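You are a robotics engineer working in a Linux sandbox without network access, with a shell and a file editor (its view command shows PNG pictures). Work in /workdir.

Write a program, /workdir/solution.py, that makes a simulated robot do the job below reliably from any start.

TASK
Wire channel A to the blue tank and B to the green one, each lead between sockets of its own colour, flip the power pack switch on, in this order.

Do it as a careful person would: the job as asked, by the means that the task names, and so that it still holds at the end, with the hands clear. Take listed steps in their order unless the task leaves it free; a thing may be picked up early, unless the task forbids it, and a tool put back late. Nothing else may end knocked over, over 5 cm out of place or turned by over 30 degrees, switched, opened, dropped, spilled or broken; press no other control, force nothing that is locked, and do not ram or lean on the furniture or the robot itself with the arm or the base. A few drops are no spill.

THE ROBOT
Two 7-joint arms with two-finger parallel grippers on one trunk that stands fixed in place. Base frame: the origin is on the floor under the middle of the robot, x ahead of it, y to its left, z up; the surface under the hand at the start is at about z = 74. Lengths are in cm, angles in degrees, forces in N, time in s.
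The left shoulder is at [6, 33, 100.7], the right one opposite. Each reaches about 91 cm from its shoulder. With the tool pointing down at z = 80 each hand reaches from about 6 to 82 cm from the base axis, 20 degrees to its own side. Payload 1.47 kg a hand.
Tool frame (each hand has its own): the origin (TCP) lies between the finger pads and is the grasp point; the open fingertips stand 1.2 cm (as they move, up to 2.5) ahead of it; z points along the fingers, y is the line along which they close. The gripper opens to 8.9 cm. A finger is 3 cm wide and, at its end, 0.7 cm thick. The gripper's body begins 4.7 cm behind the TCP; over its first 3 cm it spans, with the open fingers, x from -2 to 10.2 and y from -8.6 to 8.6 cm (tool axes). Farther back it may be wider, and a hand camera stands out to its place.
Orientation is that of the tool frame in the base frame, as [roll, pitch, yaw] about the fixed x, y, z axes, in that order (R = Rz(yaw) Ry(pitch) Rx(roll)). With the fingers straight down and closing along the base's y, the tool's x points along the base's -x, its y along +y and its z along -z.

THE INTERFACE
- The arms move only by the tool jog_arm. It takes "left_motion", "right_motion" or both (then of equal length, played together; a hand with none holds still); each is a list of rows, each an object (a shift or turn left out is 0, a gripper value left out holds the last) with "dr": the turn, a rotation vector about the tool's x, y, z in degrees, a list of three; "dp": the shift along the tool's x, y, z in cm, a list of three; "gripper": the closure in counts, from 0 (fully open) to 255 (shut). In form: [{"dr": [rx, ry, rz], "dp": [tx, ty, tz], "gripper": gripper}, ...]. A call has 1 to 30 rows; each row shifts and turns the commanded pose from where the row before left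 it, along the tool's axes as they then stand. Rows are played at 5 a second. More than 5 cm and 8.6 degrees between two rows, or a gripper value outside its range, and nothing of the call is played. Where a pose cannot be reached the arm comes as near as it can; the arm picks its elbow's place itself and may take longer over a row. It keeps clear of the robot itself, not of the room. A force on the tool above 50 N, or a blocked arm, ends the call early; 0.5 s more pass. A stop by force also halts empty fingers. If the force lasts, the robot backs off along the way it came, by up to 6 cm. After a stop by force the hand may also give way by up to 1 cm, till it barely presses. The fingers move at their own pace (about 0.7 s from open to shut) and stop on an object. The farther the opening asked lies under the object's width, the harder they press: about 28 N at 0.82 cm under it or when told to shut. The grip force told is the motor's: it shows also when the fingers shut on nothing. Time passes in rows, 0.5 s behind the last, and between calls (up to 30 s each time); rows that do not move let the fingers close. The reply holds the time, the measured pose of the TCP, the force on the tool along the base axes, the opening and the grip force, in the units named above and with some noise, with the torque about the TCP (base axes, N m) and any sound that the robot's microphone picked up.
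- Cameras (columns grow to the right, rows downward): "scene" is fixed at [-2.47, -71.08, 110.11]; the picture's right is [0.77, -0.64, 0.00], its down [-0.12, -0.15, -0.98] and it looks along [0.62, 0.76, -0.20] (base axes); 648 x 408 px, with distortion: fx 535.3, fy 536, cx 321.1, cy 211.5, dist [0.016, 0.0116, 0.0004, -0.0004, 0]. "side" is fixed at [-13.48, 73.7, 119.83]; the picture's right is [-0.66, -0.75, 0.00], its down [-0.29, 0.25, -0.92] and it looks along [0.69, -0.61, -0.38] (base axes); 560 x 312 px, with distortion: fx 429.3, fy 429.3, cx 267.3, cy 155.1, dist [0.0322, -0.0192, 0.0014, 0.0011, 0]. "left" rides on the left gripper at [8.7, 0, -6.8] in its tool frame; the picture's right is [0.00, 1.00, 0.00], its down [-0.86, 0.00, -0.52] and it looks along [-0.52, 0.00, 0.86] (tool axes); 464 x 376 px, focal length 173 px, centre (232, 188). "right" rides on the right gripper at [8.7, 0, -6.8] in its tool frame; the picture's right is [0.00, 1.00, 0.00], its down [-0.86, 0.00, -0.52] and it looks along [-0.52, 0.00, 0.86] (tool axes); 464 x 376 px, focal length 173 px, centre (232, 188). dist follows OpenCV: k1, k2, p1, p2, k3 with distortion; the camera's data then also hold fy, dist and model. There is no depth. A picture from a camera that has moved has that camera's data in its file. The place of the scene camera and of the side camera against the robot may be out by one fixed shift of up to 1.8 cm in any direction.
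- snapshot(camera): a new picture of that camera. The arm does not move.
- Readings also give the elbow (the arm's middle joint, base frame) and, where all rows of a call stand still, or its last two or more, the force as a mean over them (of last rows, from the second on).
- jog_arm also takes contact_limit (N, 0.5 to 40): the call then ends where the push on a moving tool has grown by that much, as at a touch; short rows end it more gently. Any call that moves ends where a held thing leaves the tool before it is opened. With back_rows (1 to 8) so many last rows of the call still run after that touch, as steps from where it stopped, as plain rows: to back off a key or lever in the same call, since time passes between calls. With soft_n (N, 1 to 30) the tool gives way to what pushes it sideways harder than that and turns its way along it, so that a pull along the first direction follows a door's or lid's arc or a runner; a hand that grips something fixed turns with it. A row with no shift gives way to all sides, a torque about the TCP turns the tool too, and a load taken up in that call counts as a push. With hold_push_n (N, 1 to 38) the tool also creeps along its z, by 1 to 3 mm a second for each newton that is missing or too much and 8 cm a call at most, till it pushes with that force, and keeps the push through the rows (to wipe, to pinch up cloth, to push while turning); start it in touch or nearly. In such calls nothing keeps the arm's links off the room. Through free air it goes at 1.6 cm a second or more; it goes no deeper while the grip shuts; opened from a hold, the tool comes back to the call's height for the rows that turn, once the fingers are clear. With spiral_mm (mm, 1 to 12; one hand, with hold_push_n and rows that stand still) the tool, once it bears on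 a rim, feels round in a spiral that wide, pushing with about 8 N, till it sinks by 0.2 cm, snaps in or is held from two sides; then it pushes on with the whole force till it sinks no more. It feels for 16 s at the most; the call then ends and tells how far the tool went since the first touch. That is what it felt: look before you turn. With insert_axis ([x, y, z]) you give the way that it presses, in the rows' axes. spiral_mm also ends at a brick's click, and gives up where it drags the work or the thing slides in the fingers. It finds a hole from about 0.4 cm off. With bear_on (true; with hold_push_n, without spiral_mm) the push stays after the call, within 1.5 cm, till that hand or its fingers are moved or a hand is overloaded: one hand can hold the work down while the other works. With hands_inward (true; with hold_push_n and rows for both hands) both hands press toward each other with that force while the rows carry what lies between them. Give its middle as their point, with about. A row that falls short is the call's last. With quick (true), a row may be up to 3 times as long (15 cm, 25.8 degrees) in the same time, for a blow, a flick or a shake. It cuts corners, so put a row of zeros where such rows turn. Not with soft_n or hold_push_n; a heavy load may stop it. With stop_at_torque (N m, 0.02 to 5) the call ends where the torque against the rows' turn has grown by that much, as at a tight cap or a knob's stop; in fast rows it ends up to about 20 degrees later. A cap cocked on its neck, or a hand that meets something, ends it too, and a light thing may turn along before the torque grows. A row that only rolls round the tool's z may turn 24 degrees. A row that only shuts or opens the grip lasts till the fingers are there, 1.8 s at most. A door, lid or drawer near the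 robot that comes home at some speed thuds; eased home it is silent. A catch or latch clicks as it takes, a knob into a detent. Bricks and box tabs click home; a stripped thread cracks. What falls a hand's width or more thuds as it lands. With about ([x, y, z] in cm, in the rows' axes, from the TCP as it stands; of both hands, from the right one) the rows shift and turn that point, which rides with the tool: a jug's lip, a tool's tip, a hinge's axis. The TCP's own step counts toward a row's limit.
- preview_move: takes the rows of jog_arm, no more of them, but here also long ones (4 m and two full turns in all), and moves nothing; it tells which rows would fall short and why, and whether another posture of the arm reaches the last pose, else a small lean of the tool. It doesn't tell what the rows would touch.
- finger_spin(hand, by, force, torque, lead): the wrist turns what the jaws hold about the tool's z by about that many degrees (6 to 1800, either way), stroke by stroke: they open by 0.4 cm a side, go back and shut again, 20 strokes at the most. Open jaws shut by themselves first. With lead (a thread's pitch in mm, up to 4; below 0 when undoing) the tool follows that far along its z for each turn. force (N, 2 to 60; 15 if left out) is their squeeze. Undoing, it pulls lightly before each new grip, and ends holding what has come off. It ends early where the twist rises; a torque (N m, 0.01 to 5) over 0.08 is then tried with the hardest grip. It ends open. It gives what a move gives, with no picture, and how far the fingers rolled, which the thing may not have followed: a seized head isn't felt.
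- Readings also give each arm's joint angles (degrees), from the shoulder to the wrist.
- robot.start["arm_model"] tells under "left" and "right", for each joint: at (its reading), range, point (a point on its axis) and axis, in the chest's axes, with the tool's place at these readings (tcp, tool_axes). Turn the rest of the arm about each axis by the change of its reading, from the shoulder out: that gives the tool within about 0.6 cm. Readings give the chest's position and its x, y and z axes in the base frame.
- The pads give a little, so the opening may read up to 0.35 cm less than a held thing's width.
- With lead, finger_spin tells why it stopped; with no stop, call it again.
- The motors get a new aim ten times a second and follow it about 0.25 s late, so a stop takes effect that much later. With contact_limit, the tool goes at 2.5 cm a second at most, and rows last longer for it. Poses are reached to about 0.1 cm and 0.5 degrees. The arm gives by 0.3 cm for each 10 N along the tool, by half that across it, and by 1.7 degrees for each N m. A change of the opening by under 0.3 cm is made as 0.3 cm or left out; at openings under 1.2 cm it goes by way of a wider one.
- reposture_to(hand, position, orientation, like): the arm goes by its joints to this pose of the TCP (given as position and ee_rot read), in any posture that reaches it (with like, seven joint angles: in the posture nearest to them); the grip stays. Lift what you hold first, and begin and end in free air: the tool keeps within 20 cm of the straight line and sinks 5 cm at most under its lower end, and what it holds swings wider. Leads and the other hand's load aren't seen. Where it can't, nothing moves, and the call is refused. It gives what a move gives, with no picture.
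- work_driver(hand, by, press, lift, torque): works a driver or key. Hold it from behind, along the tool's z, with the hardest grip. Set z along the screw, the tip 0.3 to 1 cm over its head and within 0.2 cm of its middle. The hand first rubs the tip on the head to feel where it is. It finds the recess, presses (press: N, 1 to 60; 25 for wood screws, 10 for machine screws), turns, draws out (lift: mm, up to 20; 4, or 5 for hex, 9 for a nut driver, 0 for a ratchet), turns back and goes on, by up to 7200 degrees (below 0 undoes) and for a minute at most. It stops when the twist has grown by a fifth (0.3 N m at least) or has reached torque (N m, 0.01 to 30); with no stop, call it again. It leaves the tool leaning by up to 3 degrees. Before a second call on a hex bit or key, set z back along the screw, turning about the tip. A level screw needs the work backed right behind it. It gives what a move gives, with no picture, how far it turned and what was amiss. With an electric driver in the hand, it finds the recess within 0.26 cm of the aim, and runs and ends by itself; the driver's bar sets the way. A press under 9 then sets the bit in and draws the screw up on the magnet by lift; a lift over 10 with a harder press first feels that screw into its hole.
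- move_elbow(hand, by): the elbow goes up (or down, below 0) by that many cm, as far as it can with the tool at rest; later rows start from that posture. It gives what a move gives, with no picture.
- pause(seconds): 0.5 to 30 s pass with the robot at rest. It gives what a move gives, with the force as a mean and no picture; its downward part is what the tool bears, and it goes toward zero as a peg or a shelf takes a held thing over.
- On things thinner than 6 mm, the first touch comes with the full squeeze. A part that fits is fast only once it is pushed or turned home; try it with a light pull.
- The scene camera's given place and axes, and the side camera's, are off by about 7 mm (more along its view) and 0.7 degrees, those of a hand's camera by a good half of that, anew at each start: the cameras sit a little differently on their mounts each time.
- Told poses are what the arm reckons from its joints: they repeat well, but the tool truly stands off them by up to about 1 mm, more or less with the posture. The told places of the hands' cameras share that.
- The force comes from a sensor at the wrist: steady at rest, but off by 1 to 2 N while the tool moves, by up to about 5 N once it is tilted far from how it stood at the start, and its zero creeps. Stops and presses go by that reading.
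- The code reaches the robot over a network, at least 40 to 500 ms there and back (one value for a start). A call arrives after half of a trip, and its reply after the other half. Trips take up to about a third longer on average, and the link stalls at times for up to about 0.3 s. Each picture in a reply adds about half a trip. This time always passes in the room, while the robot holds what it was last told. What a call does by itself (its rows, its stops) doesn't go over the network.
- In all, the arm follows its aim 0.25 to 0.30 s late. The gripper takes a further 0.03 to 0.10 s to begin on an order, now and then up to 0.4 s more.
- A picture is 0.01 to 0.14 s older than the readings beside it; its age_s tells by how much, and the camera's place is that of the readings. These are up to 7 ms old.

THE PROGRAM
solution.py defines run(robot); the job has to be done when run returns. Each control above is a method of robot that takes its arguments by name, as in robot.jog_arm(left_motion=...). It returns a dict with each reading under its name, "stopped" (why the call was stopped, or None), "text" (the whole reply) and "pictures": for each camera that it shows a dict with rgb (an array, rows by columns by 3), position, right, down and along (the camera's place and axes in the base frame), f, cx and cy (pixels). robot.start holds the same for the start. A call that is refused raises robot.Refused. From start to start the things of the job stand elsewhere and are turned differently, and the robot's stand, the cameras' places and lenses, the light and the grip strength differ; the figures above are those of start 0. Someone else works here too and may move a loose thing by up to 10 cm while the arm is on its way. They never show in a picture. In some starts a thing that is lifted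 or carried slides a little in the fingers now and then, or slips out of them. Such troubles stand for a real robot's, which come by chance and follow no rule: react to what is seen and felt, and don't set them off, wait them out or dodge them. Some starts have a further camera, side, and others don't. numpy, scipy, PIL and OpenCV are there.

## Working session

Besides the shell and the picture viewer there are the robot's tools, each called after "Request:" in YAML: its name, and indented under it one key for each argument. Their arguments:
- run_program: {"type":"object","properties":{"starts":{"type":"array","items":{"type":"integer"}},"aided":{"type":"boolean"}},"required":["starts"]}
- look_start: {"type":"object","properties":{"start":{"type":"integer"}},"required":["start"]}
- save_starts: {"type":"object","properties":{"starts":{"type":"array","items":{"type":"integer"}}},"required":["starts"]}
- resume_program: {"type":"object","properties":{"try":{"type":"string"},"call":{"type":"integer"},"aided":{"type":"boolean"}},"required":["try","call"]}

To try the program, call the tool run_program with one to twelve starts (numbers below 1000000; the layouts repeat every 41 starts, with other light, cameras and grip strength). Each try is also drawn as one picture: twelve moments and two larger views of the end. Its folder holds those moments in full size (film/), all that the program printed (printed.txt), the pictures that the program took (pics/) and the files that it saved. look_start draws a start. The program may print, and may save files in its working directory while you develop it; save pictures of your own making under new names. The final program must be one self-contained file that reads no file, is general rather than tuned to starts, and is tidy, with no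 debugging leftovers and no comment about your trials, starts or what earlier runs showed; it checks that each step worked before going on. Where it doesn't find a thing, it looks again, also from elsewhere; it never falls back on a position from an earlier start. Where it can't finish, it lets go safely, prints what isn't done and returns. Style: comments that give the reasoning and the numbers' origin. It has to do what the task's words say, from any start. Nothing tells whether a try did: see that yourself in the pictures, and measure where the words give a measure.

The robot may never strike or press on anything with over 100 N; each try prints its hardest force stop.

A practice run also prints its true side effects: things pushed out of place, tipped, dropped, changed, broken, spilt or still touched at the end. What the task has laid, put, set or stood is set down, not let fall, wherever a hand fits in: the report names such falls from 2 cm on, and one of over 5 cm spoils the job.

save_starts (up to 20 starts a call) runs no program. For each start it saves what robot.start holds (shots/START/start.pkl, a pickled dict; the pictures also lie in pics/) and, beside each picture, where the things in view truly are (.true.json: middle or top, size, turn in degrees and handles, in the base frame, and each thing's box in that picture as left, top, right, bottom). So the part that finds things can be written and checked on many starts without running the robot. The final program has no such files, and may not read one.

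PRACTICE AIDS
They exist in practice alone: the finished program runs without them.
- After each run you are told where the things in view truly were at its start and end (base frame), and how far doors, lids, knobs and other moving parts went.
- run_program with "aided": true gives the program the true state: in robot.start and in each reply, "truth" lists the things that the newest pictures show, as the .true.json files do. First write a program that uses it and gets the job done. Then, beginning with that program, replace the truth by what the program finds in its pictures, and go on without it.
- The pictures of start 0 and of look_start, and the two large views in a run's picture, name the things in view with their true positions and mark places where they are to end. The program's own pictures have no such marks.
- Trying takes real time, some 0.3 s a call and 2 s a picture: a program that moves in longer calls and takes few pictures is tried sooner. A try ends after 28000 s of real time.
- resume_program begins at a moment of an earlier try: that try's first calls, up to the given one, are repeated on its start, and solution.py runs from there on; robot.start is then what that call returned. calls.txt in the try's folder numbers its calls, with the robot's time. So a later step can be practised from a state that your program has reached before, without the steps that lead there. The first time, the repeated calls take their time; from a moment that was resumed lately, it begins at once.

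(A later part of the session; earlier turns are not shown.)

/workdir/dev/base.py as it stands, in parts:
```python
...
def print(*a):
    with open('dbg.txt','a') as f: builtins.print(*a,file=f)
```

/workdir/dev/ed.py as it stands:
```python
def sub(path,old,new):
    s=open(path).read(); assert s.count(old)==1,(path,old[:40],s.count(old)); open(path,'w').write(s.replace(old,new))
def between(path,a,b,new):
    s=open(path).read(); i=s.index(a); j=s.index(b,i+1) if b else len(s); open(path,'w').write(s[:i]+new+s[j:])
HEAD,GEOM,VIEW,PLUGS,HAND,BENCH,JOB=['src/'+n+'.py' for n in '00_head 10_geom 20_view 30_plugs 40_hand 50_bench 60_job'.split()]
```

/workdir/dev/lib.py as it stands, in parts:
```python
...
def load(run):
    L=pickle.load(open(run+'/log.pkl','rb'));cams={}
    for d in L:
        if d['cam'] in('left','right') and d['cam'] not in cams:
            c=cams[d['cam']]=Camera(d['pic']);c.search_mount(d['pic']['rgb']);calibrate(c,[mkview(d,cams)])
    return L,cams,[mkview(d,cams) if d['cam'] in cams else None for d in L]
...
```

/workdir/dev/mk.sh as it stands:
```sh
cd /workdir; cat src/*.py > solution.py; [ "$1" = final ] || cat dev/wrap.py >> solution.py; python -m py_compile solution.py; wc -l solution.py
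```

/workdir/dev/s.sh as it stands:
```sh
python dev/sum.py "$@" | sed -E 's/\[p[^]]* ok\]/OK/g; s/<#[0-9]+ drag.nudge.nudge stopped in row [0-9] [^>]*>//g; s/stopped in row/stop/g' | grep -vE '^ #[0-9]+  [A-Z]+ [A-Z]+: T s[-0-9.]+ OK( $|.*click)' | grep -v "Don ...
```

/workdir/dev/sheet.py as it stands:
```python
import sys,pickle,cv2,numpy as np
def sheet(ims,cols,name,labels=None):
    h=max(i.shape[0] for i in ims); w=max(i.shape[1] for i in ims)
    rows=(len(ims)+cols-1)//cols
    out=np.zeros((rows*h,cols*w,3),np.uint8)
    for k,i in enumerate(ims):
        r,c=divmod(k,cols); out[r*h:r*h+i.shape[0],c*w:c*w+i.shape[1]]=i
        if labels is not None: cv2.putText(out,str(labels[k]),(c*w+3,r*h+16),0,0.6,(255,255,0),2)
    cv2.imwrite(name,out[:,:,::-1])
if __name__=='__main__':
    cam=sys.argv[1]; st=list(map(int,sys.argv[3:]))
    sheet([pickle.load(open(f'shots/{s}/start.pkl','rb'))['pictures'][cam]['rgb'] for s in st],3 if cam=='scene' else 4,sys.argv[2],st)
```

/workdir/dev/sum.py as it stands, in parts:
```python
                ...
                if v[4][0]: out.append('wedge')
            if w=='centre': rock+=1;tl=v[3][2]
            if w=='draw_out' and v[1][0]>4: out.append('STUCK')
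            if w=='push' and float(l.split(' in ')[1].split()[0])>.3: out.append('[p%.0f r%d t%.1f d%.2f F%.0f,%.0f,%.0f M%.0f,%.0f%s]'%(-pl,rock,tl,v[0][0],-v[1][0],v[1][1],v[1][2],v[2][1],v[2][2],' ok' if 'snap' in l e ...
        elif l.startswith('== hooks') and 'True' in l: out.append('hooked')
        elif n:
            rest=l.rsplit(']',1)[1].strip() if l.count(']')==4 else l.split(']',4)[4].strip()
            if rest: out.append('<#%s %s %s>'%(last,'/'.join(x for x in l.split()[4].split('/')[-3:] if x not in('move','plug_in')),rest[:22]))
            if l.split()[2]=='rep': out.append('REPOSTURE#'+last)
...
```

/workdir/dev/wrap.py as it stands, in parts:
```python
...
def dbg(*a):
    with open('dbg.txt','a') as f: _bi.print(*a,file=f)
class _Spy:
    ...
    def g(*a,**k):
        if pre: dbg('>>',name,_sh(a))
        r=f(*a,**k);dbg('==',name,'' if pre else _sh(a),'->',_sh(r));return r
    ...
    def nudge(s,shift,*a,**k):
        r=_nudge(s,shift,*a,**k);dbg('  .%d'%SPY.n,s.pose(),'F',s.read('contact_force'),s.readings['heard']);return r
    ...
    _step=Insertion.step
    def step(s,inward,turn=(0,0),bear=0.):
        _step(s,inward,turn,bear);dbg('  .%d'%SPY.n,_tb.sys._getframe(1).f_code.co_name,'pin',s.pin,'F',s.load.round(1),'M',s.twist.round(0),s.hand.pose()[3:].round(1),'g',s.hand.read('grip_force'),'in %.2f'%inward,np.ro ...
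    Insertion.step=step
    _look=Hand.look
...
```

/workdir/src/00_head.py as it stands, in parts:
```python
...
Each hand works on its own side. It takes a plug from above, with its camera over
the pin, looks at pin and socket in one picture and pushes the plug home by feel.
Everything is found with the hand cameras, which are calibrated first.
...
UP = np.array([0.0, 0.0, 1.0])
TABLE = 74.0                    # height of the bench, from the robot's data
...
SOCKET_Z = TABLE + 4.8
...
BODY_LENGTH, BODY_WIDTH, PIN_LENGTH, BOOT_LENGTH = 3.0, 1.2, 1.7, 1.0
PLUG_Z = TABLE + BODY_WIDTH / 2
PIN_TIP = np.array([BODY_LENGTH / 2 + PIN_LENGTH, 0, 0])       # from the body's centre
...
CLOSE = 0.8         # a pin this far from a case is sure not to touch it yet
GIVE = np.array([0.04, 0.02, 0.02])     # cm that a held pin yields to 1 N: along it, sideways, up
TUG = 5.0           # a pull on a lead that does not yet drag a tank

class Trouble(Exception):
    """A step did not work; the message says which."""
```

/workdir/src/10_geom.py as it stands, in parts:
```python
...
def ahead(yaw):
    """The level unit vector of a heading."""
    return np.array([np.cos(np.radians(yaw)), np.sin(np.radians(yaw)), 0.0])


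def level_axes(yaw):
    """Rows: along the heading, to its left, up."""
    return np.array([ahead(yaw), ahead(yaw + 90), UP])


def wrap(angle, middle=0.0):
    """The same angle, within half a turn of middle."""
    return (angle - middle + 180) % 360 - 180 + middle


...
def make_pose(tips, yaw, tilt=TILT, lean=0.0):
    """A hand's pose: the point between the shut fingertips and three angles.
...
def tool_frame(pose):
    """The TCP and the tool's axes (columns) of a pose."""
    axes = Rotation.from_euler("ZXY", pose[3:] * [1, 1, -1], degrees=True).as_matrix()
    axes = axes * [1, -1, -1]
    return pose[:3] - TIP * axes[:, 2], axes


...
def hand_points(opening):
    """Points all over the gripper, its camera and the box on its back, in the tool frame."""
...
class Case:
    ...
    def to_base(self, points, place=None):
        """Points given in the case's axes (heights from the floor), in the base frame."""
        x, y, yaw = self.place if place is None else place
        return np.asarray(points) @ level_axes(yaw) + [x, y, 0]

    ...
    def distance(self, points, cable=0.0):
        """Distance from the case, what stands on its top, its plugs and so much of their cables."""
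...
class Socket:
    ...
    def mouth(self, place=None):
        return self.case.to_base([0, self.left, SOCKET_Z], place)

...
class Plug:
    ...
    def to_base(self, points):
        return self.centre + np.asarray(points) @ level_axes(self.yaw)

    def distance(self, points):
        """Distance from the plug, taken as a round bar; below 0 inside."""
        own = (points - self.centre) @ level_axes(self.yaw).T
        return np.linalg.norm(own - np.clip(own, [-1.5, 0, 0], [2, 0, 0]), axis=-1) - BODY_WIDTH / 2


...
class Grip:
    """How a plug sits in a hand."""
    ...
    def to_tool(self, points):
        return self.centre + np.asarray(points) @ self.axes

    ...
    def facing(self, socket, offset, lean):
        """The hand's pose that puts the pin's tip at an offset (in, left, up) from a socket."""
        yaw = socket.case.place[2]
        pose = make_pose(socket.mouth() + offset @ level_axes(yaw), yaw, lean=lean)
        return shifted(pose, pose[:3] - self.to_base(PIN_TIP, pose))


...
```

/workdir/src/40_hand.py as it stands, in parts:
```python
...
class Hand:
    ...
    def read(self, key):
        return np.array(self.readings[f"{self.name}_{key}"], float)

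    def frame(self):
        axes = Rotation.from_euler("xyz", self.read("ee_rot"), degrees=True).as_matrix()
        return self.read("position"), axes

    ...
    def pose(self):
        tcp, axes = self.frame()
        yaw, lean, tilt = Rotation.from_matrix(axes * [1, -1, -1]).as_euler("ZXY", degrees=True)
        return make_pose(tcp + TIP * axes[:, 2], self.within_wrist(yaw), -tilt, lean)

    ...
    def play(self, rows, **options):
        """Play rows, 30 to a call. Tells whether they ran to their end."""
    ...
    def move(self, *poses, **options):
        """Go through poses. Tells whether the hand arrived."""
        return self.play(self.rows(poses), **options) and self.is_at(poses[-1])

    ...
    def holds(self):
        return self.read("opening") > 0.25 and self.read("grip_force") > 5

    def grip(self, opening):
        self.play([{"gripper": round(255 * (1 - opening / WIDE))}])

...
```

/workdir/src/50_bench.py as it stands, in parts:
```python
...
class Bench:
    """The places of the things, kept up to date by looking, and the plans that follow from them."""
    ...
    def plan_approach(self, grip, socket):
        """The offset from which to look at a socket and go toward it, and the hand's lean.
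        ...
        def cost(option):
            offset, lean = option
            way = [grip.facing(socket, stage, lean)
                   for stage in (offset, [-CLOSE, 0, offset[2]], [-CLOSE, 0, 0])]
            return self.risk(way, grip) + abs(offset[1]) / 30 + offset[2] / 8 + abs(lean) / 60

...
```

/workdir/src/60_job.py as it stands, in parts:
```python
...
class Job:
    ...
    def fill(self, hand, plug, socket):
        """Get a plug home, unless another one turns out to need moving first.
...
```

```bash
cd /workdir && cp -r src dev/src_b && cat > src/55_insert.py <<'E'
# ---------------------------------------------------------------- pushing a plug home

class Insertion:
    """A held plug on its way into a socket, by feel.

    pin is its tip from the socket's mouth, load the force on it and bind the torque about
    PIVOT (N cm). Their axes: inward, to the left across the jaws, and up between them.
    """
    PIVOT = PIN_TIP - [0.45, 0, 0]      # where a pin that is half way in bears on the hole

    def __init__(self, hand, grip, socket):
        self.hand, self.grip, self.socket = hand, grip, socket
        self.home = False
        self.zero = self.frame = self.pin = self.load = self.bind = None

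    def sense(self, tare=False):
        wrench = np.array([self.hand.read("contact_force"), 100 * self.hand.read("moment")])
        if tare:
            self.zero = wrench
        force, torque = wrench - self.zero
        tip, pivot = self.grip.to_base([PIN_TIP, self.PIVOT], self.hand.pose())
        torque -= np.cross(pivot - self.hand.read("position"), force)
        self.frame = Rotation.from_euler("ZX", self.hand.pose()[3:5], degrees=True).as_matrix()
        self.pin, self.load, self.bind = [tip - self.socket.mouth(), force, torque] @ self.frame

    def step(self, inward, dip=0.0, twisting=False):
        """Go inward and dip the nose, giving way to the hole; then twist to and fro, if asked.

        The pin keeps bearing down with 0.6 of the push: that holds a light tank on its
        feet, which would slide at 9 N. The pads yield a degree to each 25 N cm.
        """
        axes, count = self.hand.frame()[1], int(abs(inward) / 3) + 1

        def row(shift, turn):
            return {"dp": (self.frame @ shift @ axes).tolist(),
                    "dr": (self.frame @ turn @ axes).tolist()}

        excess = self.load + 0.6 * self.load[0] * UP @ self.frame
        shift = np.r_[inward, (GIVE * excess)[1:]]
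        turn = np.r_[0, np.clip(self.bind[1:] / 25, -3, 3) + [dip, 0]]
        rolls = [row([0, 0, 0], [TWIST * way, 0, 0]) for way in (1, -1, -1, 1) * 2 if twisting]
        self.hand.play([row(shift / count, turn / count)] * count + rolls,
                       about=self.grip.to_tool(self.PIVOT).tolist())
        self.sense()
        self.home |= self.pin[0] > 1 and "snap" in self.hand.readings["heard"]

    def press(self, force, twisting=False):
        """Step in or out so far that the push comes to about this force."""
        self.step(GIVE[0] * (force + self.load[0]), twisting=twisting)

    def find_hole(self):
        """Try the place that was seen, then places round it. Tells whether the pin is in."""
        hand, lean = self.hand, self.hand.pose()[4]
        # The jaws fix the plug sideways, so a miss most likely means that it has tipped in them.
        for left, dip in ((0, 0), (0, 4.5), (0, -4.5), (0, 9), (0, -9),
                          (0.2, 0), (-0.2, 0), (0, 12)):
            before = self.grip.facing(self.socket, [-CLOSE, left, 0], lean)
            before[5] -= dip
            if not (hand.move(before, contact_limit=TUG) and hand.holds()):
                break
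            if not hand.nudge(before[:3] + 0.45 * ahead(before[3]) - hand.pose()[:3],
                              contact_limit=TUG):
                break
            self.sense(tare=True)
            if self.enter():
                return True
            self.draw_out()
        return False

    def enter(self):
        """Go half way in by small steps. Tells whether the pin is in the hole."""
        height = self.pin[2]
        # The hole is free for 0.3 cm; from there on its springs rub with 2 to 8 N.
        for _ in range(13):
            depth, push = self.pin[0], -self.load[0]
            if depth > 0.8 or (depth > 0.6 and push > 10) or (depth < 0.28 and push > 6.5):
                break
            if push < 10:
                self.step(0.22)
            else:       # wedged in the mouth: a plug that made the hand give way down points up
                self.step(0, dip=np.sign(height - self.pin[2]))
        return self.pin[0] > 0.6

    def push(self):
        """Twist the pin in from half way, under a growing push, till the plug snaps home.

        Pushed straight, it needs 9 to 24 N and can shove a tank away; twisted, half of that.
        """
        for force in range(12, 27):
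            snapped = self.home     # the snap comes 0.15 cm short, so one more twist follows
            self.press(force)
            self.press(force, twisting=True)
            # Deeper than this, the case is sliding; tilted farther, a finger would hit it.
            if snapped or self.pin[0] > PIN_LENGTH + 1 or self.hand.pose()[5] < -4:
                break
        self.press(1)

    def draw_out(self):
        """Come back to before the socket. Tells whether the pin came free."""
        self.step(GIVE[0] * self.load[0] - CLOSE - self.pin[0], twisting=self.pin[0] > 0.6)
        return self.load[0] < 4

    def run(self):
        """Tells whether the plug is home. If not, it is in the hand and out of the socket."""
        if not self.find_hole():
            return False
        for _ in range(3):
            self.push()
            if self.home or self.draw_out():
                return self.home
            self.press(0)
        raise Trouble(f"a plug sticks half way in at {self.socket.name}")


E
python - <<'E'
exec(open('dev/ed.py').read())
sub(HEAD,'TUG = 5.0 ','TWIST = 8.0         # a plug is twisted this far each way as it goes in: about one row\'s turn\nTUG = 5.0 ')
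sub(HEAD,'and pushes the plug home by feel','and twists the plug home by feel')
sub(BENCH,'''            way = [grip.facing(socket, stage, lean)
                   for stage in (offset, [-CLOSE, 0, offset[2]], [-CLOSE, 0, 0])]
''','''            way = [grip.facing(socket, stage, lean) for stage in (offset, [-CLOSE, 0, offset[2]])]
            way += [grip.facing(socket, [-CLOSE, 0, 0], lean + roll) for roll in (TWIST, -TWIST)]
''')
between('dev/wrap.py','    def step(s,','    Insertion.step=step','''    def step(s,inward,dip=0.,twisting=False):
        f=_tb.sys._getframe(1); f=f.f_back if f.f_code.co_name=='press' else f
        _step(s,inward,dip,twisting);dbg('  .%d'%SPY.n,f.f_code.co_name,'pin',s.pin,'F',s.load.round(1),'M',s.bind.round(0),s.hand.pose()[3:].round(1),'g',s.hand.read('grip_force'),'in %.2f'%inward,np.r_[dip,twisting],s.hand.readings['heard'])
''')
between('dev/sum.py',"            if w=='centre'","        elif l.startswith('== hooks')","""            if w=='draw_out' and v[1][0]>4: out.append('STUCK')
            if w=='push':
                if v[4][1]: rock+=1;end=v
                if 'snap' in l: out.append('{p%.0f r%d d%.2f t%.0f}'%(-pl,rock,v[0][0],v[3][2]))
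            if w=='draw_out' and rock: out.append('FAIL(r%d d%.2f F%.0f t%.0f)'%(rock,end[0][0],-end[1][0],end[3][2]))
""")
E
cat dev/lib.py | head -30; ls shots | wc -l; head -40 dev/ways.py
```

```text
import glob,pickle,json,time,sys,os
exec(''.join(open(f).read() for f in sorted(glob.glob('/workdir/src/*.py'))))
sys.path.insert(0,'/workdir/dev')
from sheet import sheet
np.set_printoptions(precision=2,suppress=True,linewidth=200)
def mkview(d,cams):
    h=d['cam'];return View(cams[h],d['pic']['rgb'],np.array(d[h+'_position']),Rotation.from_euler('xyz',d[h+'_ee_rot'],degrees=True).as_matrix(),d[h+'_opening'])
def load(run):
    L=pickle.load(open(run+'/log.pkl','rb'));cams={}
    for d in L:
        if d['cam'] in('left','right') and d['cam'] not in cams:
            c=cams[d['cam']]=Camera(d['pic']);c.search_mount(d['pic']['rgb']);calibrate(c,[mkview(d,cams)])
    return L,cams,[mkview(d,cams) if d['cam'] in cams else None for d in L]
def mkcases():
    C=[Case('blue',(12.2,21.4,9.4)),Case('pack',(18,21,9.2)),Case('green',(12.2,21.4,9.4))]
    for c in C[::2]: c.sockets=[Socket(c,c.name,'black',6),Socket(c,c.name,'red',-6)]
    c=C[1];c.sockets=[Socket(c,n,k,l) for n,k,l in(('A','black',7.1),('A','red',2.9),('B','black',-2.9),('B','red',-7.1))]
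    return C
def trueplace(name,tr):
    T={t['name']:t for t in tr}
    if name=='pack':
        t=T['power pack switch'];yaw=np.degrees(np.arctan2(-t['axis'][0],t['axis'][1]));return np.r_[(t['centre']-2.3*ahead(yaw))[:2],yaw]
    t=T.get(name+' blotting tank')
    return np.r_[(t['centre']-6.1*ahead(t['yaw']+90))[:2],t['yaw']+90] if t else None
def trueplugs(tr):
    ends=[np.array(q) for t in tr if 'corners' in t for q in t['corners']];out=[]
    for t in tr:
        if 'plug' in t['name'] and ends:
            c=np.array(t['centre']);e=min(ends,key=lambda q:abs(np.linalg.norm(q-c)-2.65));u=(c-e)/np.linalg.norm(c-e)
            ok=abs(np.linalg.norm(c-e)-2.65)<0.2
20
exec(open('/workdir/dev/lib.py').read())
import re
ims=[];lab=[]
for run in sorted(sum((glob.glob('runs/'+a+'*') if '_' not in a else ['runs/'+a] for a in sys.argv[1:]),[])):
    T=open(run+'/dbg.txt').read();L=None
    for m in re.finditer(r'>> make_way.*?\n(.*?)== make_way(.*?)== fill',T,re.S):
        if 'set_down' not in m.group(1): continue
        if L is None: L,cams,V=load(run)
        old=[np.array(x.split(),float)[:2] for x in re.findall(r'== take +-> <grip \[(.*?)\]',m.group(1))]
        new=[np.array(re.findall(r'== free_spot.*-> \[(.*?)\]',x)[-1].split(),float)[:2] for x in re.findall(r'>> set_down(.*?)== set_down',m.group(1),re.S)]
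        i=int(re.findall(r'SNAP (\d+)',m.group(2))[-1]);c=old[0];S=.14
        xs=c[0]+np.arange(20,-16,-S);ys=c[1]+np.arange(18,-18,-S)
        im=np.ascontiguousarray(V[i].unwarp(plane(np.array([0,0,74.8]),ahead(90),ahead(0),ys,xs)).astype(np.uint8))
        px=lambda P:(int((ys[0]-P[1])/S),int((xs[0]-P[0])/S))
        for a,b in zip(old,new): cv2.circle(im,px(a),14,(0,120,255),1);cv2.arrowedLine(im,px(a),px(b),(0,160,0),1)
        ims.append(im);lab.append(run[8:].replace('_start','s')+' '+re.search(r'>> fill.*> <(\w+ \w+)',m.group(2)).group(1))
sheet(ims,6,'view/a.png',lab)
```

```bash
cd /workdir && cat > dev/gap.py <<'E'
exec(open('/workdir/dev/lib.py').read())
import re
P={}
for run in sorted(glob.glob('runs/0[2-9][0-9]_*')):
    try: T=open(run+'/dbg.txt').read()
    except: continue
    d={}
    for n,v in re.findall(r'>> fill.*> <(\w+) \w+ \[(.*?)\]',T): d.setdefault({'A':'pack','B':'pack'}.get(n,n),np.array(v.split(),float))
    if len(d)==3: P[int(run.split('start')[1])%41]=d
p0=make_pose([0,0,TABLE+0.38],0); tcp,axes=tool_frame(p0)
grip=Grip(None,p0,3.0,True,(np.array([0.25,0,PLUG_Z])-tcp)@axes,level_axes(0)@axes)
out=[]
for k,d in sorted(P.items()):
    b=Bench()
    for c in b.cases: c.place=d[c.name]
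    for s in b.tanks[0].sockets+b.pack.sockets[:2]+b.tanks[1].sockets[::-1]+b.pack.sockets[2:]:
        off,lean=b.plan_approach(grip,s); g=[]
        for r in (-8,0,8):
            t,a=tool_frame(grip.facing(s,np.array([1.7,0,0]),lean+r)); pts=t+hand_points(1.2)@a.T
            g.append(min(c.distance(pts).min() for c in b.cases if c is not s.case))
        own=s.case.distance(pts[pts[:,2]>SOCKET_Z+3]).min()
        if min(g)<2.0 or lean: print(k,s.name,s.colour,off,lean,np.array(g),round(own,2))
        s.plug=True
print(len(P))
E
python dev/gap.py
```

```text
Still running in the background as job /tmp/bash_jobs.1000/a7fd2bf6f1d7 (pid 5919).
```

```bash
cat /tmp/bash_jobs.1000/a7fd2bf6f1d7/stdout | sed -E 's/ +/ /g'
```

```text
0 A black [-7.3 0. 0.5] 0 [1.66 2.7 3.75] 0.88
0 green black [-7.3 0. 0.5] 0 [1.43 2.35 3.41] 0.88
1 blue red [-7.3 0. 0.5] 0 [3.7 2.64 1.71] 0.88
1 green black [-7.3 0. 0.5] 15 [3.38 4.32 5.25] 0.75
5 blue red [-7.3 0. 0.5] -15 [5.01 4.01 2.99] 0.88
5 green black [-7.3 0. 0.5] 0 [1.83 2.72 3.78] 0.88
6 A black [-7.3 0. 0.5] 0 [1.57 2.53 3.63] 0.88
7 A black [-7.3 0. 0.5] 0 [1.17 2.1 3.17] 0.88
7 green black [-7.3 0. 0.5] 15 [1.69 2.59 3.47] 0.75
8 green black [-7.3 -7.5 0.5] 30 [2.26 2.78 2.82] 0.29
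9 green black [-7.3 0. 0.5] 0 [1.81 2.7 3.75] 0.88
10 green black [-7.3 0. 0.5] 15 [2.73 3.81 4.89] 0.75
11 blue red [-7.3 0. 0.5] 0 [3.42 2.36 1.45] 0.88
12 blue red [-7.3 0. 0.5] 0 [3.41 2.35 1.43] 0.88
12 green black [-7.3 0. 0.5] 0 [1.98 3.04 4.18] 0.88
13 A black [-7.3 0. 0.5] 0 [1.77 2.81 3.94] 0.88
14 A black [-7.3 0. 0.5] 15 [2.22 3.32 4.4 ] 0.75
15 blue red [-7.3 0. 0.5] -15 [4.2 3.17 2.12] 0.88
15 green black [-7.3 0. 0.5] 0 [1.49 2.6 3.71] 0.88
17 A black [-7.3 0. 0.5] 0 [1.57 2.57 3.68] 0.88
17 B red [-7.3 0. 0.5] 0 [1.74 0.89 0.01] 0.88
18 blue red [-7.3 0. 0.5] 0 [3.64 2.52 1.43] 0.88
19 A black [-7.3 0. 0.5] 15 [2.65 3.74 4.82] 0.75
19 B red [-7.3 0. 0.5] -15 [4.65 3.57 2.49] 0.88
20 A black [-7.3 0. 0.5] 0 [1.71 2.74 3.86] 0.88
21 blue red [-7.3 0. 0.5] 0 [2.9 1.8 0.67] 0.88
22 A black [-7.3 0. 0.5] 0 [1.84 2.78 3.85] 0.88
23 green black [-7.3 0. 0.5] 15 [1.76 2.67 3.59] 0.75
24 blue red [-7.3 0. 0.5] -15 [4.62 3.56 2.48] 0.88
24 green black [-7.3 0. 0.5] 0 [1.05 2.02 3.11] 0.88
25 blue red [-7.3 0. 0.5] -15 [4.81 3.73 2.62] 0.88
25 B red [-7.3 0. 0.5] 0 [3.69 2.61 1.54] 0.88
26 green black [-7.3 0. 0.5] 15 [3.05 4.11 5.17] 0.75
27 B red [-7.3 0. 0.5] -15 [3.33 2.4 1.47] 0.88
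28 blue red [-7.3 0. 0.5] -15 [3.92 2.91 1.9 ] 0.88
29 A black [-7.3 0. 0.5] 15 [1.42 2.36 3.29] 0.75
32 blue red [-7.3 2.5 0.5] -30 [3.62 3.56 3.05] 0.75
31
```

```bash
cd /workdir; ls; ls src dev; wc -l src/*; cat dev/mk.sh; cat src/55_insert.py
```

```text
__pycache__
dev
pics
runs
shots
solution.py
src
start0
view
dev:
along.py
ba.py
base.py
bias.py
cal9.pkl
det.py
det2.py
drag.py
e1.py
e10.py
e2.py
e3.py
e4.py
e5.py
e6.py
e7.py
e8.py
e9.py
ed.py
faults.py
fence.py
final_a.py
gap.py
inner.py
inner2.py
lib.py
m1.py
m2.py
m3.py
m4.py
m5.py
mk.sh
order.py
partial.py
pics.py
push.py
raw.py
s.sh
seg.py
sheet.py
show.py
src_b
stats.py
sum.py
t.py
t_cases.py
t_plugs.py
tops.py
tr.py
vee.py
ways.py
wrap.py
x24.py
x_drag.py
xbear.py
xedge.py
xtow.py

src:
00_head.py
10_geom.py
20_view.py
30_plugs.py
40_hand.py
50_bench.py
55_insert.py
60_job.py
   60 src/00_head.py
  253 src/10_geom.py
  303 src/20_view.py
  238 src/30_plugs.py
  125 src/40_hand.py
  222 src/50_bench.py
  114 src/55_insert.py
  382 src/60_job.py
 1697 total
cd /workdir; cat src/*.py > solution.py; [ "$1" = final ] || cat dev/wrap.py >> solution.py; python -m py_compile solution.py; wc -l solution.py
# ---------------------------------------------------------------- pushing a plug home

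class Insertion:
    """A held plug on its way into a socket, by feel.

    pin is its tip from the socket's mouth, load the force on it and bind the torque about
    PIVOT (N cm). Their axes: inward, to the left across the jaws, and up between them.
    """
    PIVOT = PIN_TIP - [0.45, 0, 0]      # where a pin that is half way in bears on the hole

    def __init__(self, hand, grip, socket):
        self.hand, self.grip, self.socket = hand, grip, socket
        self.home = False
        self.zero = self.frame = self.pin = self.load = self.bind = None

    def sense(self, tare=False):
        wrench = np.array([self.hand.read("contact_force"), 100 * self.hand.read("moment")])
        if tare:
            self.zero = wrench
        force, torque = wrench - self.zero
        tip, pivot = self.grip.to_base([PIN_TIP, self.PIVOT], self.hand.pose())
        torque -= np.cross(pivot - self.hand.read("position"), force)
        self.frame = Rotation.from_euler("ZX", self.hand.pose()[3:5], degrees=True).as_matrix()
        self.pin, self.load, self.bind = [tip - self.socket.mouth(), force, torque] @ self.frame

    def step(self, inward, dip=0.0, twisting=False):
        """Go inward and dip the nose, giving way to the hole; then twist to and fro, if asked.

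        The pin keeps bearing down with 0.6 of the push: that holds a light tank on its
        feet, which would slide at 9 N. The pads yield a degree to each 25 N cm.
        """
        axes, count = self.hand.frame()[1], int(abs(inward) / 3) + 1

        def row(shift, turn):
            return {"dp": (self.frame @ shift @ axes).tolist(),
                    "dr": (self.frame @ turn @ axes).tolist()}

        excess = self.load + 0.6 * self.load[0] * UP @ self.frame
        shift = np.r_[inward, (GIVE * excess)[1:]]
        turn = np.r_[0, np.clip(self.bind[1:] / 25, -3, 3) + [dip, 0]]
        rolls = [row([0, 0, 0], [TWIST * way, 0, 0]) for way in (1, -1, -1, 1) * 2 if twisting]
        self.hand.play([row(shift / count, turn / count)] * count + rolls,
                       about=self.grip.to_tool(self.PIVOT).tolist())
        self.sense()
        self.home |= self.pin[0] > 1 and "snap" in self.hand.readings["heard"]

    def press(self, force, twisting=False):
        """Step in or out so far that the push comes to about this force."""
        self.step(GIVE[0] * (force + self.load[0]), twisting=twisting)

    def find_hole(self):
        """Try the place that was seen, then places round it. Tells whether the pin is in."""
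        hand, lean = self.hand, self.hand.pose()[4]
        # The jaws fix the plug sideways, so a miss most likely means that it has tipped in them.
        for left, dip in ((0, 0), (0, 4.5), (0, -4.5), (0, 9), (0, -9),
                          (0.2, 0), (-0.2, 0), (0, 12)):
            before = self.grip.facing(self.socket, [-CLOSE, left, 0], lean)
            before[5] -= dip
            if not (hand.move(before, contact_limit=TUG) and hand.holds()):
                break
            if not hand.nudge(before[:3] + 0.45 * ahead(before[3]) - hand.pose()[:3],
                              contact_limit=TUG):
                break
            self.sense(tare=True)
            if self.enter():
                return True
            self.draw_out()
        return False

    def enter(self):
        """Go half way in by small steps. Tells whether the pin is in the hole."""
        height = self.pin[2]
        # The hole is free for 0.3 cm; from there on its springs rub with 2 to 8 N.
        for _ in range(13):
            depth, push = self.pin[0], -self.load[0]
            if depth > 0.8 or (depth > 0.6 and push > 10) or (depth < 0.28 and push > 6.5):
                break
            if push < 10:
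                self.step(0.22)
            else:       # wedged in the mouth: a plug that made the hand give way down points up
                self.step(0, dip=np.sign(height - self.pin[2]))
        return self.pin[0] > 0.6

    def push(self):
        """Twist the pin in from half way, under a growing push, till the plug snaps home.

        Pushed straight, it needs 9 to 24 N and can shove a tank away; twisted, half of that.
        """
        for force in range(12, 27):
            snapped = self.home     # the snap comes 0.15 cm short, so one more twist follows
            self.press(force)
            self.press(force, twisting=True)
            # Deeper than this, the case is sliding; tilted farther, a finger would hit it.
            if snapped or self.pin[0] > PIN_LENGTH + 1 or self.hand.pose()[5] < -4:
                break
        self.press(1)

    def draw_out(self):
        """Come back to before the socket. Tells whether the pin came free."""
        self.step(GIVE[0] * self.load[0] - CLOSE - self.pin[0], twisting=self.pin[0] > 0.6)
        return self.load[0] < 4

    def run(self):
        """Tells whether the plug is home. If not, it is in the hand and out of the socket."""
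        if not self.find_hole():
            return False
        for _ in range(3):
            self.push()
            if self.home or self.draw_out():
                return self.home
            self.press(0)
        raise Trouble(f"a plug sticks half way in at {self.socket.name}")
```

```bash
cd /workdir; cat src/00_head.py src/10_geom.py src/40_hand.py
```

```text
"""Wire a twin power pack to two blotting tanks, then switch it on.

Each hand works on its own side. It takes a plug from above, with its camera over
the pin, looks at pin and socket in one picture and twists the plug home by feel.
Everything is found with the hand cameras, which are calibrated first.

Lengths are in cm, angles in degrees, forces in N. The sizes of the things were
measured in calibrated pictures; those of the gripper are from its data and outline.
"""
from contextlib import suppress
from dataclasses import dataclass, field, replace
from functools import cache
from itertools import permutations, product

import cv2
import numpy as np
from scipy.ndimage import map_coordinates
from scipy.optimize import least_squares, linear_sum_assignment, minimize
from scipy.signal import find_peaks
from scipy.spatial.distance import cdist
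from scipy.spatial.transform import Rotation

UP = np.array([0.0, 0.0, 1.0])
TABLE = 74.0                    # height of the bench, from the robot's data

# A socket is a flat coloured ring round a hole, at one height on pack and tanks.
SOCKET_Z = TABLE + 4.8
RING_OUTER, RING_INNER, HOLE = 0.95, 0.47, 0.25     # radii
PACK_SOCKETS = [("A", "black", 7.1), ("A", "red", 2.9), ("B", "black", -2.9), ("B", "red", -7.1)]
TANK_SOCKETS = [("black", 6.0), ("red", -6.0)]      # to the left of the front's middle
LID_BOTTOM = TABLE + 3.7        # a tank is coloured from here up
ROCKER_Z = TABLE + 9.7          # middle of the rocker's face
ROCKER_BACK = 2.3               # its pivot, behind the pack's front

# A plug is a square bar with a pin in front and a tapered boot behind.
BODY_LENGTH, BODY_WIDTH, PIN_LENGTH, BOOT_LENGTH = 3.0, 1.2, 1.7, 1.0
PLUG_Z = TABLE + BODY_WIDTH / 2
PIN_TIP = np.array([BODY_LENGTH / 2 + PIN_LENGTH, 0, 0])       # from the body's centre
# A lead runs straight for this far behind a plug's centre, then this far to its middle.
STRAIGHT, HALF_LEAD = 5.5, 22.0
CABLE_GRIP = TABLE + 0.1        # fingertips here reach under the middle of a 0.4 cm cable
STIFF = 3.5                     # this much cable behind a seated plug stops a finger

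TIP = 2.5           # nearly shut fingertips stand this far ahead of the TCP
FINGER_HALF = 1.5   # half a finger's width
WIDE = 8.9          # the full opening
TILT = 10.0         # lifts the camera over the cases, and costs little pad on the plug
HIGH = TABLE + 13.5     # fingertips at this height clear the tanks' handles by 3 cm
CARRY = SOCKET_Z + 0.5  # just over the cables that leave the sockets, so a slip falls little
STAND_OFF = 7.3     # with a held pin this far from a case, the camera sees the socket
CLOSE = 0.8         # a pin this far from a case is sure not to touch it yet
GIVE = np.array([0.04, 0.02, 0.02])     # cm that a held pin yields to 1 N: along it, sideways, up
TWIST = 8.0         # a plug is twisted this far each way as it goes in: about one row's turn
TUG = 5.0           # a pull on a lead that does not yet drag a tank


class Trouble(Exception):
    """A step did not work; the message says which."""


# ---------------------------------------------------------------- geometry

def ahead(yaw):
    """The level unit vector of a heading."""
    return np.array([np.cos(np.radians(yaw)), np.sin(np.radians(yaw)), 0.0])


def level_axes(yaw):
    """Rows: along the heading, to its left, up."""
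    return np.array([ahead(yaw), ahead(yaw + 90), UP])


def wrap(angle, middle=0.0):
    """The same angle, within half a turn of middle."""
    return (angle - middle + 180) % 360 - 180 + middle


def box(xs, ys, zs):
    """All points with these coordinates: a box's corners, or a grid."""
    return np.array(list(product(xs, ys, zs)), float)


def hull_distance(corners, points):
    """Signed distance of 2D points from the convex hull of corners; below 0 inside."""
    hull = corners[cv2.convexHull(corners.astype(np.float32), returnPoints=False)[:, 0]]
    sides = np.roll(hull, -1, axis=0) - hull
    normals = np.c_[sides[:, 1], -sides[:, 0]] / np.linalg.norm(sides, axis=1)[:, None]
    return (points @ normals.T - (hull * normals).sum(1)).max(-1)


def make_pose(tips, yaw, tilt=TILT, lean=0.0):
    """A hand's pose: the point between the shut fingertips and three angles.

    yaw is the heading of the camera's side, tilt swings the fingers toward that
    heading, and lean rolls the hand about it.
    """
    return np.r_[tips, yaw, lean, tilt]


def shifted(pose, shift):
    return pose + np.r_[shift, 0, 0, 0]


def raised(pose, height=HIGH):
    return shifted(pose, (height - pose[2]) * UP)


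def sweep(poses, shift, turn):
    """Poses along straight lines through the given ones, at most a shift and a turn apart."""
    path = [poses[0]]
    for start, end in zip(poses, poses[1:]):
        change = end - start
        count = int(max(np.linalg.norm(change[:3]) / shift, np.linalg.norm(change[3:]) / turn)) + 1
        path += list(np.linspace(start, end, count + 1)[1:])
    return path


def tool_frame(pose):
    """The TCP and the tool's axes (columns) of a pose."""
    axes = Rotation.from_euler("ZXY", pose[3:] * [1, 1, -1], degrees=True).as_matrix()
    axes = axes * [1, -1, -1]
    return pose[:3] - TIP * axes[:, 2], axes


def gripper_parts(opening):
    """Corner points of the gripper's convex parts, in the tool frame.

    Each finger rides on a parallelogram of 5.5 cm links, so its knuckle stands far
    out even when the jaws are nearly shut.
    """
    def joint(y, z):
        return box((-1.5, 1.5), (y - 0.8, y + 0.8), (z - 0.8, z + 0.8))

    pad = opening / 2
    swing = np.arcsin((pad - 0.9) / 5.5)
    tip = 5.5 * np.cos(swing) - 3.0
    inner, outer = joint(pad + 1.1, tip - 4.6), joint(pad + 2.6, tip - 6.1)
    knuckle = joint(3.5 + 5 * np.sin(swing + 0.33), 5 * np.cos(swing + 0.33) - 9.1)
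    half = [box((-1.5, 1.5), (pad, pad + 0.8), (tip - 4.2, tip)),
            box((-0.9, 0.9), (pad, pad + 1.5), (tip - 4.2, tip - 1.3)),
            np.r_[inner, outer, joint(2.0, -7.6)],
            np.r_[outer, knuckle, joint(3.5, -9.1)]]
    body = np.r_[box((-2.2, 2.2), (-4.2, 4.2), (-4.5,)), box((-3.8, 3.8), (-5.3, 5.3), (-9.0,))]
    return half + [part * [1, -1, 1] for part in half] + [body]


@cache
def hand_points(opening):
    """Points all over the gripper, its camera and the box on its back, in the tool frame."""
    parts = gripper_parts(opening) + [box((7.2, 11.4), (-2.1, 2.1), (-9.9, -5.7)),
                                      box((-7, 4), (-3, 3), (-18, -10))]
    mixes = np.linspace(0, 0.5, 4)[:, None, None, None]
    points = [(mixes * part + (1 - mixes) * part[:, None]).reshape(-1, 3) for part in parts]
    return np.unique((np.concatenate(points) * 4).round(), axis=0) / 4


# ---------------------------------------------------------------- the things

# A plug's convex parts in its own axes: body, boot with the cable's stiff end, pin.
PLUG_PARTS = [box((-1.5, 1.5), (-0.6, 0.6), (-0.6, 0.6)),
              np.r_[box((-1.5,), (-0.36, 0.36), (-0.2, 0.2)),
                    box((-3.2,), (-0.15, 0.15), (-0.2, 0))],
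              box((1.5, 3.2), (-0.2, 0.2), (-0.2, 0.2))]


@dataclass(eq=False)
class Case:
    """The pack or a tank. Its own axes: into its front, to the left, up."""
    name: str
    size: tuple                 # depth, width, height
    place: np.ndarray = None    # x and y of the middle of its front, heading into it
    sockets: list = field(default_factory=list)

    def to_base(self, points, place=None):
        """Points given in the case's axes (heights from the floor), in the base frame."""
        x, y, yaw = self.place if place is None else place
        return np.asarray(points) @ level_axes(yaw) + [x, y, 0]

    def to_own(self, points):
        return (points - [*self.place[:2], 0]) @ level_axes(self.place[2]).T

    def corners(self, place=None, bottom=TABLE, margin=0.0):
        depth, width, height = self.size
        half = width / 2 + margin
        return self.to_base(
            box((-margin, depth + margin), (-half, half), (bottom, TABLE + height)), place)

    def distance(self, points, cable=0.0):
        """Distance from the case, what stands on its top, its plugs and so much of their cables."""
        depth, width, height = self.size
        top = TABLE + height
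        knob = ROCKER_BACK if self.name == "pack" else depth / 2    # rocker or handle
        solids = [((0, -width / 2, TABLE), (depth, width / 2, top)),
                  ((knob - 1.6, -2.6, top), (knob + 1.6, 2.6, top + 1.2))]
        solids += [((-BODY_LENGTH - BOOT_LENGTH - cable, s.left - 0.6, SOCKET_Z - 0.6),
                    (0, s.left + 0.6, SOCKET_Z + 0.6)) for s in self.sockets if s.plug]
        own = self.to_own(points)
        beyond = np.array([np.maximum(low - own, own - high) for low, high in solids])
        inside = np.minimum(beyond.max(-1), 0)
        return (np.linalg.norm(np.maximum(beyond, 0), axis=-1) + inside).min(0)


@dataclass(eq=False)
class Socket:
    case: Case
    name: str
    colour: str
    left: float                 # from the middle of the front
    plug: object = None         # the plug that is home in it
    sighted: bool = False       # just placed exactly by a look
    delays: int = 0             # how often it was left empty because a plug lay under it

    def mouth(self, place=None):
        return self.case.to_base([0, self.left, SOCKET_Z], place)

    def seated(self):
        """A plug as it stands when it is home in this socket."""
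        centre = self.case.to_base([-BODY_LENGTH / 2, self.left, SOCKET_Z])
        return Plug(self.colour, centre, self.case.place[2])

    def overhangs(self, plug):
        """Whether a plug in this socket would keep the fingers from this one on the bench."""
        inward, left, _ = self.case.to_own(plug.centre)
        return -BODY_LENGTH - BOOT_LENGTH - STIFF < inward < 0 and abs(left - self.left) < 4


@dataclass(eq=False)
class Plug:
    colour: str
    centre: np.ndarray          # of the body
    yaw: float                  # where the pin points
    score: float = 0.0          # how well it matched the picture, up to about 1
    missed: int = 0             # looks at its place since it was last seen there
    partner: object = None      # the plug at the lead's other end
    caught: bool = False        # its lead has held it back
    dragged: bool = False       # the last try at dislodging it was a drag

    def adopt(self, seen):
        self.centre, self.yaw, self.score, self.missed = seen.centre, seen.yaw, seen.score, 0

    def to_base(self, points):
        return self.centre + np.asarray(points) @ level_axes(self.yaw)

    def distance(self, points):
        """Distance from the plug, taken as a round bar; below 0 inside."""
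        own = (points - self.centre) @ level_axes(self.yaw).T
        return np.linalg.norm(own - np.clip(own, [-1.5, 0, 0], [2, 0, 0]), axis=-1) - BODY_WIDTH / 2


@dataclass
class Grip:
    """How a plug sits in a hand."""
    plug: Plug
    pose: np.ndarray            # of the hand when it took the plug
    opening: float              # of the jaws before they shut
    square: bool                # a level plug in the usual grip: fit to be plugged in
    centre: np.ndarray = None   # of the plug, in the tool frame
    axes: np.ndarray = None     # of the plug (rows), in the tool frame
    tugs: list = field(default_factory=list)    # where it was held back, and the way of the pull

    def to_tool(self, points):
        return self.centre + np.asarray(points) @ self.axes

    def to_base(self, points, pose):
        tcp, axes = tool_frame(pose)
        return tcp + self.to_tool(points) @ axes.T

    def facing(self, socket, offset, lean):
        """The hand's pose that puts the pin's tip at an offset (in, left, up) from a socket."""
        yaw = socket.case.place[2]
        pose = make_pose(socket.mouth() + offset @ level_axes(yaw), yaw, lean=lean)
        return shifted(pose, pose[:3] - self.to_base(PIN_TIP, pose))


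def lie(first, second):
    """Points along the lead between two plugs.

    It keeps the bend in its middle, so it lies as a V on the side that the boots point to.
    """
    a, b = (plug.to_base([-STRAIGHT, 0, 0]) for plug in (first, second))
    across = np.cross(b - a, UP)
    span = np.linalg.norm(across)
    depth = np.copysign(np.sqrt(max(HALF_LEAD ** 2 - span ** 2 / 4, 0)),
                        across @ (a - first.centre + b - second.centre))
    corners = [first.centre, a, (a + b) / 2 + depth * across / span, b, second.centre]
    return np.linspace(corners[:-1], corners[1:], 16, axis=1).reshape(-1, 3)


def leeway(plug, spots, joints):
    """How far a plug at these spots stays from the leads that are plugged in before it.

    A cable hinders most where it hangs from a socket, so farther out it counts as less near.
    """
    seated, gaps = {}, np.full(len(spots), np.inf)
    for other, socket in joints:
        if other is plug:
            break
        seated[other] = socket.seated()
        ends = [end for end in (seated[other], seated.get(other.partner, other.partner))
                if end.centre[2] > PLUG_Z + 1]
        points = lie(*ends) if ends[1:] else ends[0].to_base(box(range(-9, 1), (0,), (0,)))
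        out = cdist(points, [end.centre for end in ends]).min(1)
        apart = cdist(np.array(spots)[:, :2], points[:, :2]) + np.maximum(out - 10, 0) / 5
        gaps = np.minimum(gaps, apart.min(1))
    return gaps


def in_the_way(plug, joints):
    """Whether the first joint's lead would come to lie too near this plug."""
    # The fingers need 2.5 cm round a plug, and a lead's lie is known to 2 cm.
    return leeway(plug, [plug.centre], joints[:1])[0] < 4.5


# ---------------------------------------------------------------- the hands

class Hand:
    """One arm with its gripper and camera. Both hands share the newest readings."""

    def __init__(self, robot, readings, name):
        self.robot, self.readings, self.name = robot, readings, name
        self.side = 1 if name == "left" else -1
        self.camera = Camera(robot.start["pictures"][name])

    def read(self, key):
        return np.array(self.readings[f"{self.name}_{key}"], float)

    def frame(self):
        axes = Rotation.from_euler("xyz", self.read("ee_rot"), degrees=True).as_matrix()
        return self.read("position"), axes

    def within_wrist(self, yaw):
        """The heading as the wrist can reach it: its dead spot is behind, on the outside."""
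        return wrap(yaw, -25 * self.side)

    def pose(self):
        tcp, axes = self.frame()
        yaw, lean, tilt = Rotation.from_matrix(axes * [1, -1, -1]).as_euler("ZXY", degrees=True)
        return make_pose(tcp + TIP * axes[:, 2], self.within_wrist(yaw), -tilt, lean)

    def rows(self, poses):
        poses = [np.r_[pose[:3], self.within_wrist(pose[3]), pose[4:]] for pose in poses]
        # With the TCP's own swing, 4 cm and 6.8 degrees keep a row within its limits.
        frames = [tool_frame(pose) for pose in sweep([self.pose()] + poses, 4, 6.8)]
        return [{"dp": ((end - start) @ axes).tolist(),
                 "dr": Rotation.from_matrix(axes.T @ turned).as_rotvec(degrees=True).tolist()}
                for (start, axes), (end, turned) in zip(frames, frames[1:])]

    def note(self, reply):
        self.readings.update(reply, heard=reply.get("heard") or "")

    def play(self, rows, **options):
        """Play rows, 30 to a call. Tells whether they ran to their end."""
        for first in range(0, len(rows), 30):
            motion = {f"{self.name}_motion": rows[first:first + 30]}
            self.note(self.robot.jog_arm(**motion, **options))
            if self.readings["stopped"]:
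                return False
        return True

    def is_at(self, pose):
        miss = self.pose() - pose
        return np.linalg.norm(miss[:3]) < 0.8 and np.abs(wrap(miss[3:])).max() < 4

    def move(self, *poses, **options):
        """Go through poses. Tells whether the hand arrived."""
        return self.play(self.rows(poses), **options) and self.is_at(poses[-1])

    def pull(self):
        """The level direction of the force on the hand; shorter than 1 where it is faint."""
        force = self.read("contact_force") * [1, 1, 0]
        return force / (np.linalg.norm(force) + 0.5)

    def rise(self):
        """Go up, giving way to the pull of any cable that hangs on the fingers."""
        for limit in (TUG, TUG, 2 * TUG, 3 * TUG):
            if self.pose()[2] > HIGH - 1 or self.move(raised(self.pose()), contact_limit=limit):
                return
            self.nudge(4 * self.pull(), contact_limit=TUG)

    def lower(self, pose):
        """Go down to a grip, gently for the last 2.5 cm. Tells whether the hand got near enough."""
        if self.move(shifted(pose, 2.5 * UP), contact_limit=8):
            self.nudge(pose[:3] - self.pose()[:3], 0.4, contact_limit=5)
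        return self.pose()[2] < pose[2] + 0.6       # a fingertip may rest on a cable

    def pinch(self, pose):
        """Go down over a cable and shut the jaws. Tells whether they hold it."""
        self.grip(3.0)
        if self.lower(pose):
            self.grip(0)
        return self.holds()

    def drag(self, pose, way):
        """Press the shut fingertips on a plug, and draw it along."""
        self.rise()
        self.grip(0)
        if self.travel(raised(pose)) and self.move(shifted(pose, 0.8 * UP), contact_limit=8):
            self.nudge(-1.3 * UP, 0.15, contact_limit=3)
            self.nudge(-0.22 * UP)      # the arm gives 0.03 cm a newton: a press of 7 N
            self.nudge(way, 0.08, contact_limit=12)     # over 0.5 cm a second, the plug judders
            self.nudge(UP)

    def travel(self, pose):
        """Go, above everything on the bench, to a high pose. Tells whether the hand arrived."""
        self.rise()
        if not self.move(pose):
            tcp, axes = tool_frame(pose)
            angles = Rotation.from_matrix(axes).as_euler("xyz", degrees=True)
            with suppress(self.robot.Refused):      # another posture of the arm may reach it
                self.note(self.robot.reposture_to(hand=self.name, position=tcp.tolist(),
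                                                  orientation=angles.tolist()))
        return self.is_at(pose)

    def park(self):
        """Go where the hand is out of the other's way and out of its pictures."""
        self.travel(make_pose([36, 42 * self.side, 100], -90 * self.side))

    def nudge(self, shift, step=1.0, **options):
        """Shift the commanded pose along the base axes: finer than move, and right under load."""
        count = int(np.linalg.norm(shift) / step) + 1
        return self.play([{"dp": (shift @ self.frame()[1] / count).tolist()}] * count, **options)

    def holds(self):
        return self.read("opening") > 0.25 and self.read("grip_force") > 5

    def grip(self, opening):
        self.play([{"gripper": round(255 * (1 - opening / WIDE))}])

    def release(self, opening):
        """Open the jaws and draw them off a plug the way they point."""
        self.grip(opening)
        self.nudge(-1.5 * self.frame()[1][:, 2], 2.0)

    def look(self):
        rgb = self.robot.snapshot(camera=self.name)["pictures"][self.name]["rgb"]
        return View(self.camera, rgb, *self.frame(), float(self.read("opening")))
```

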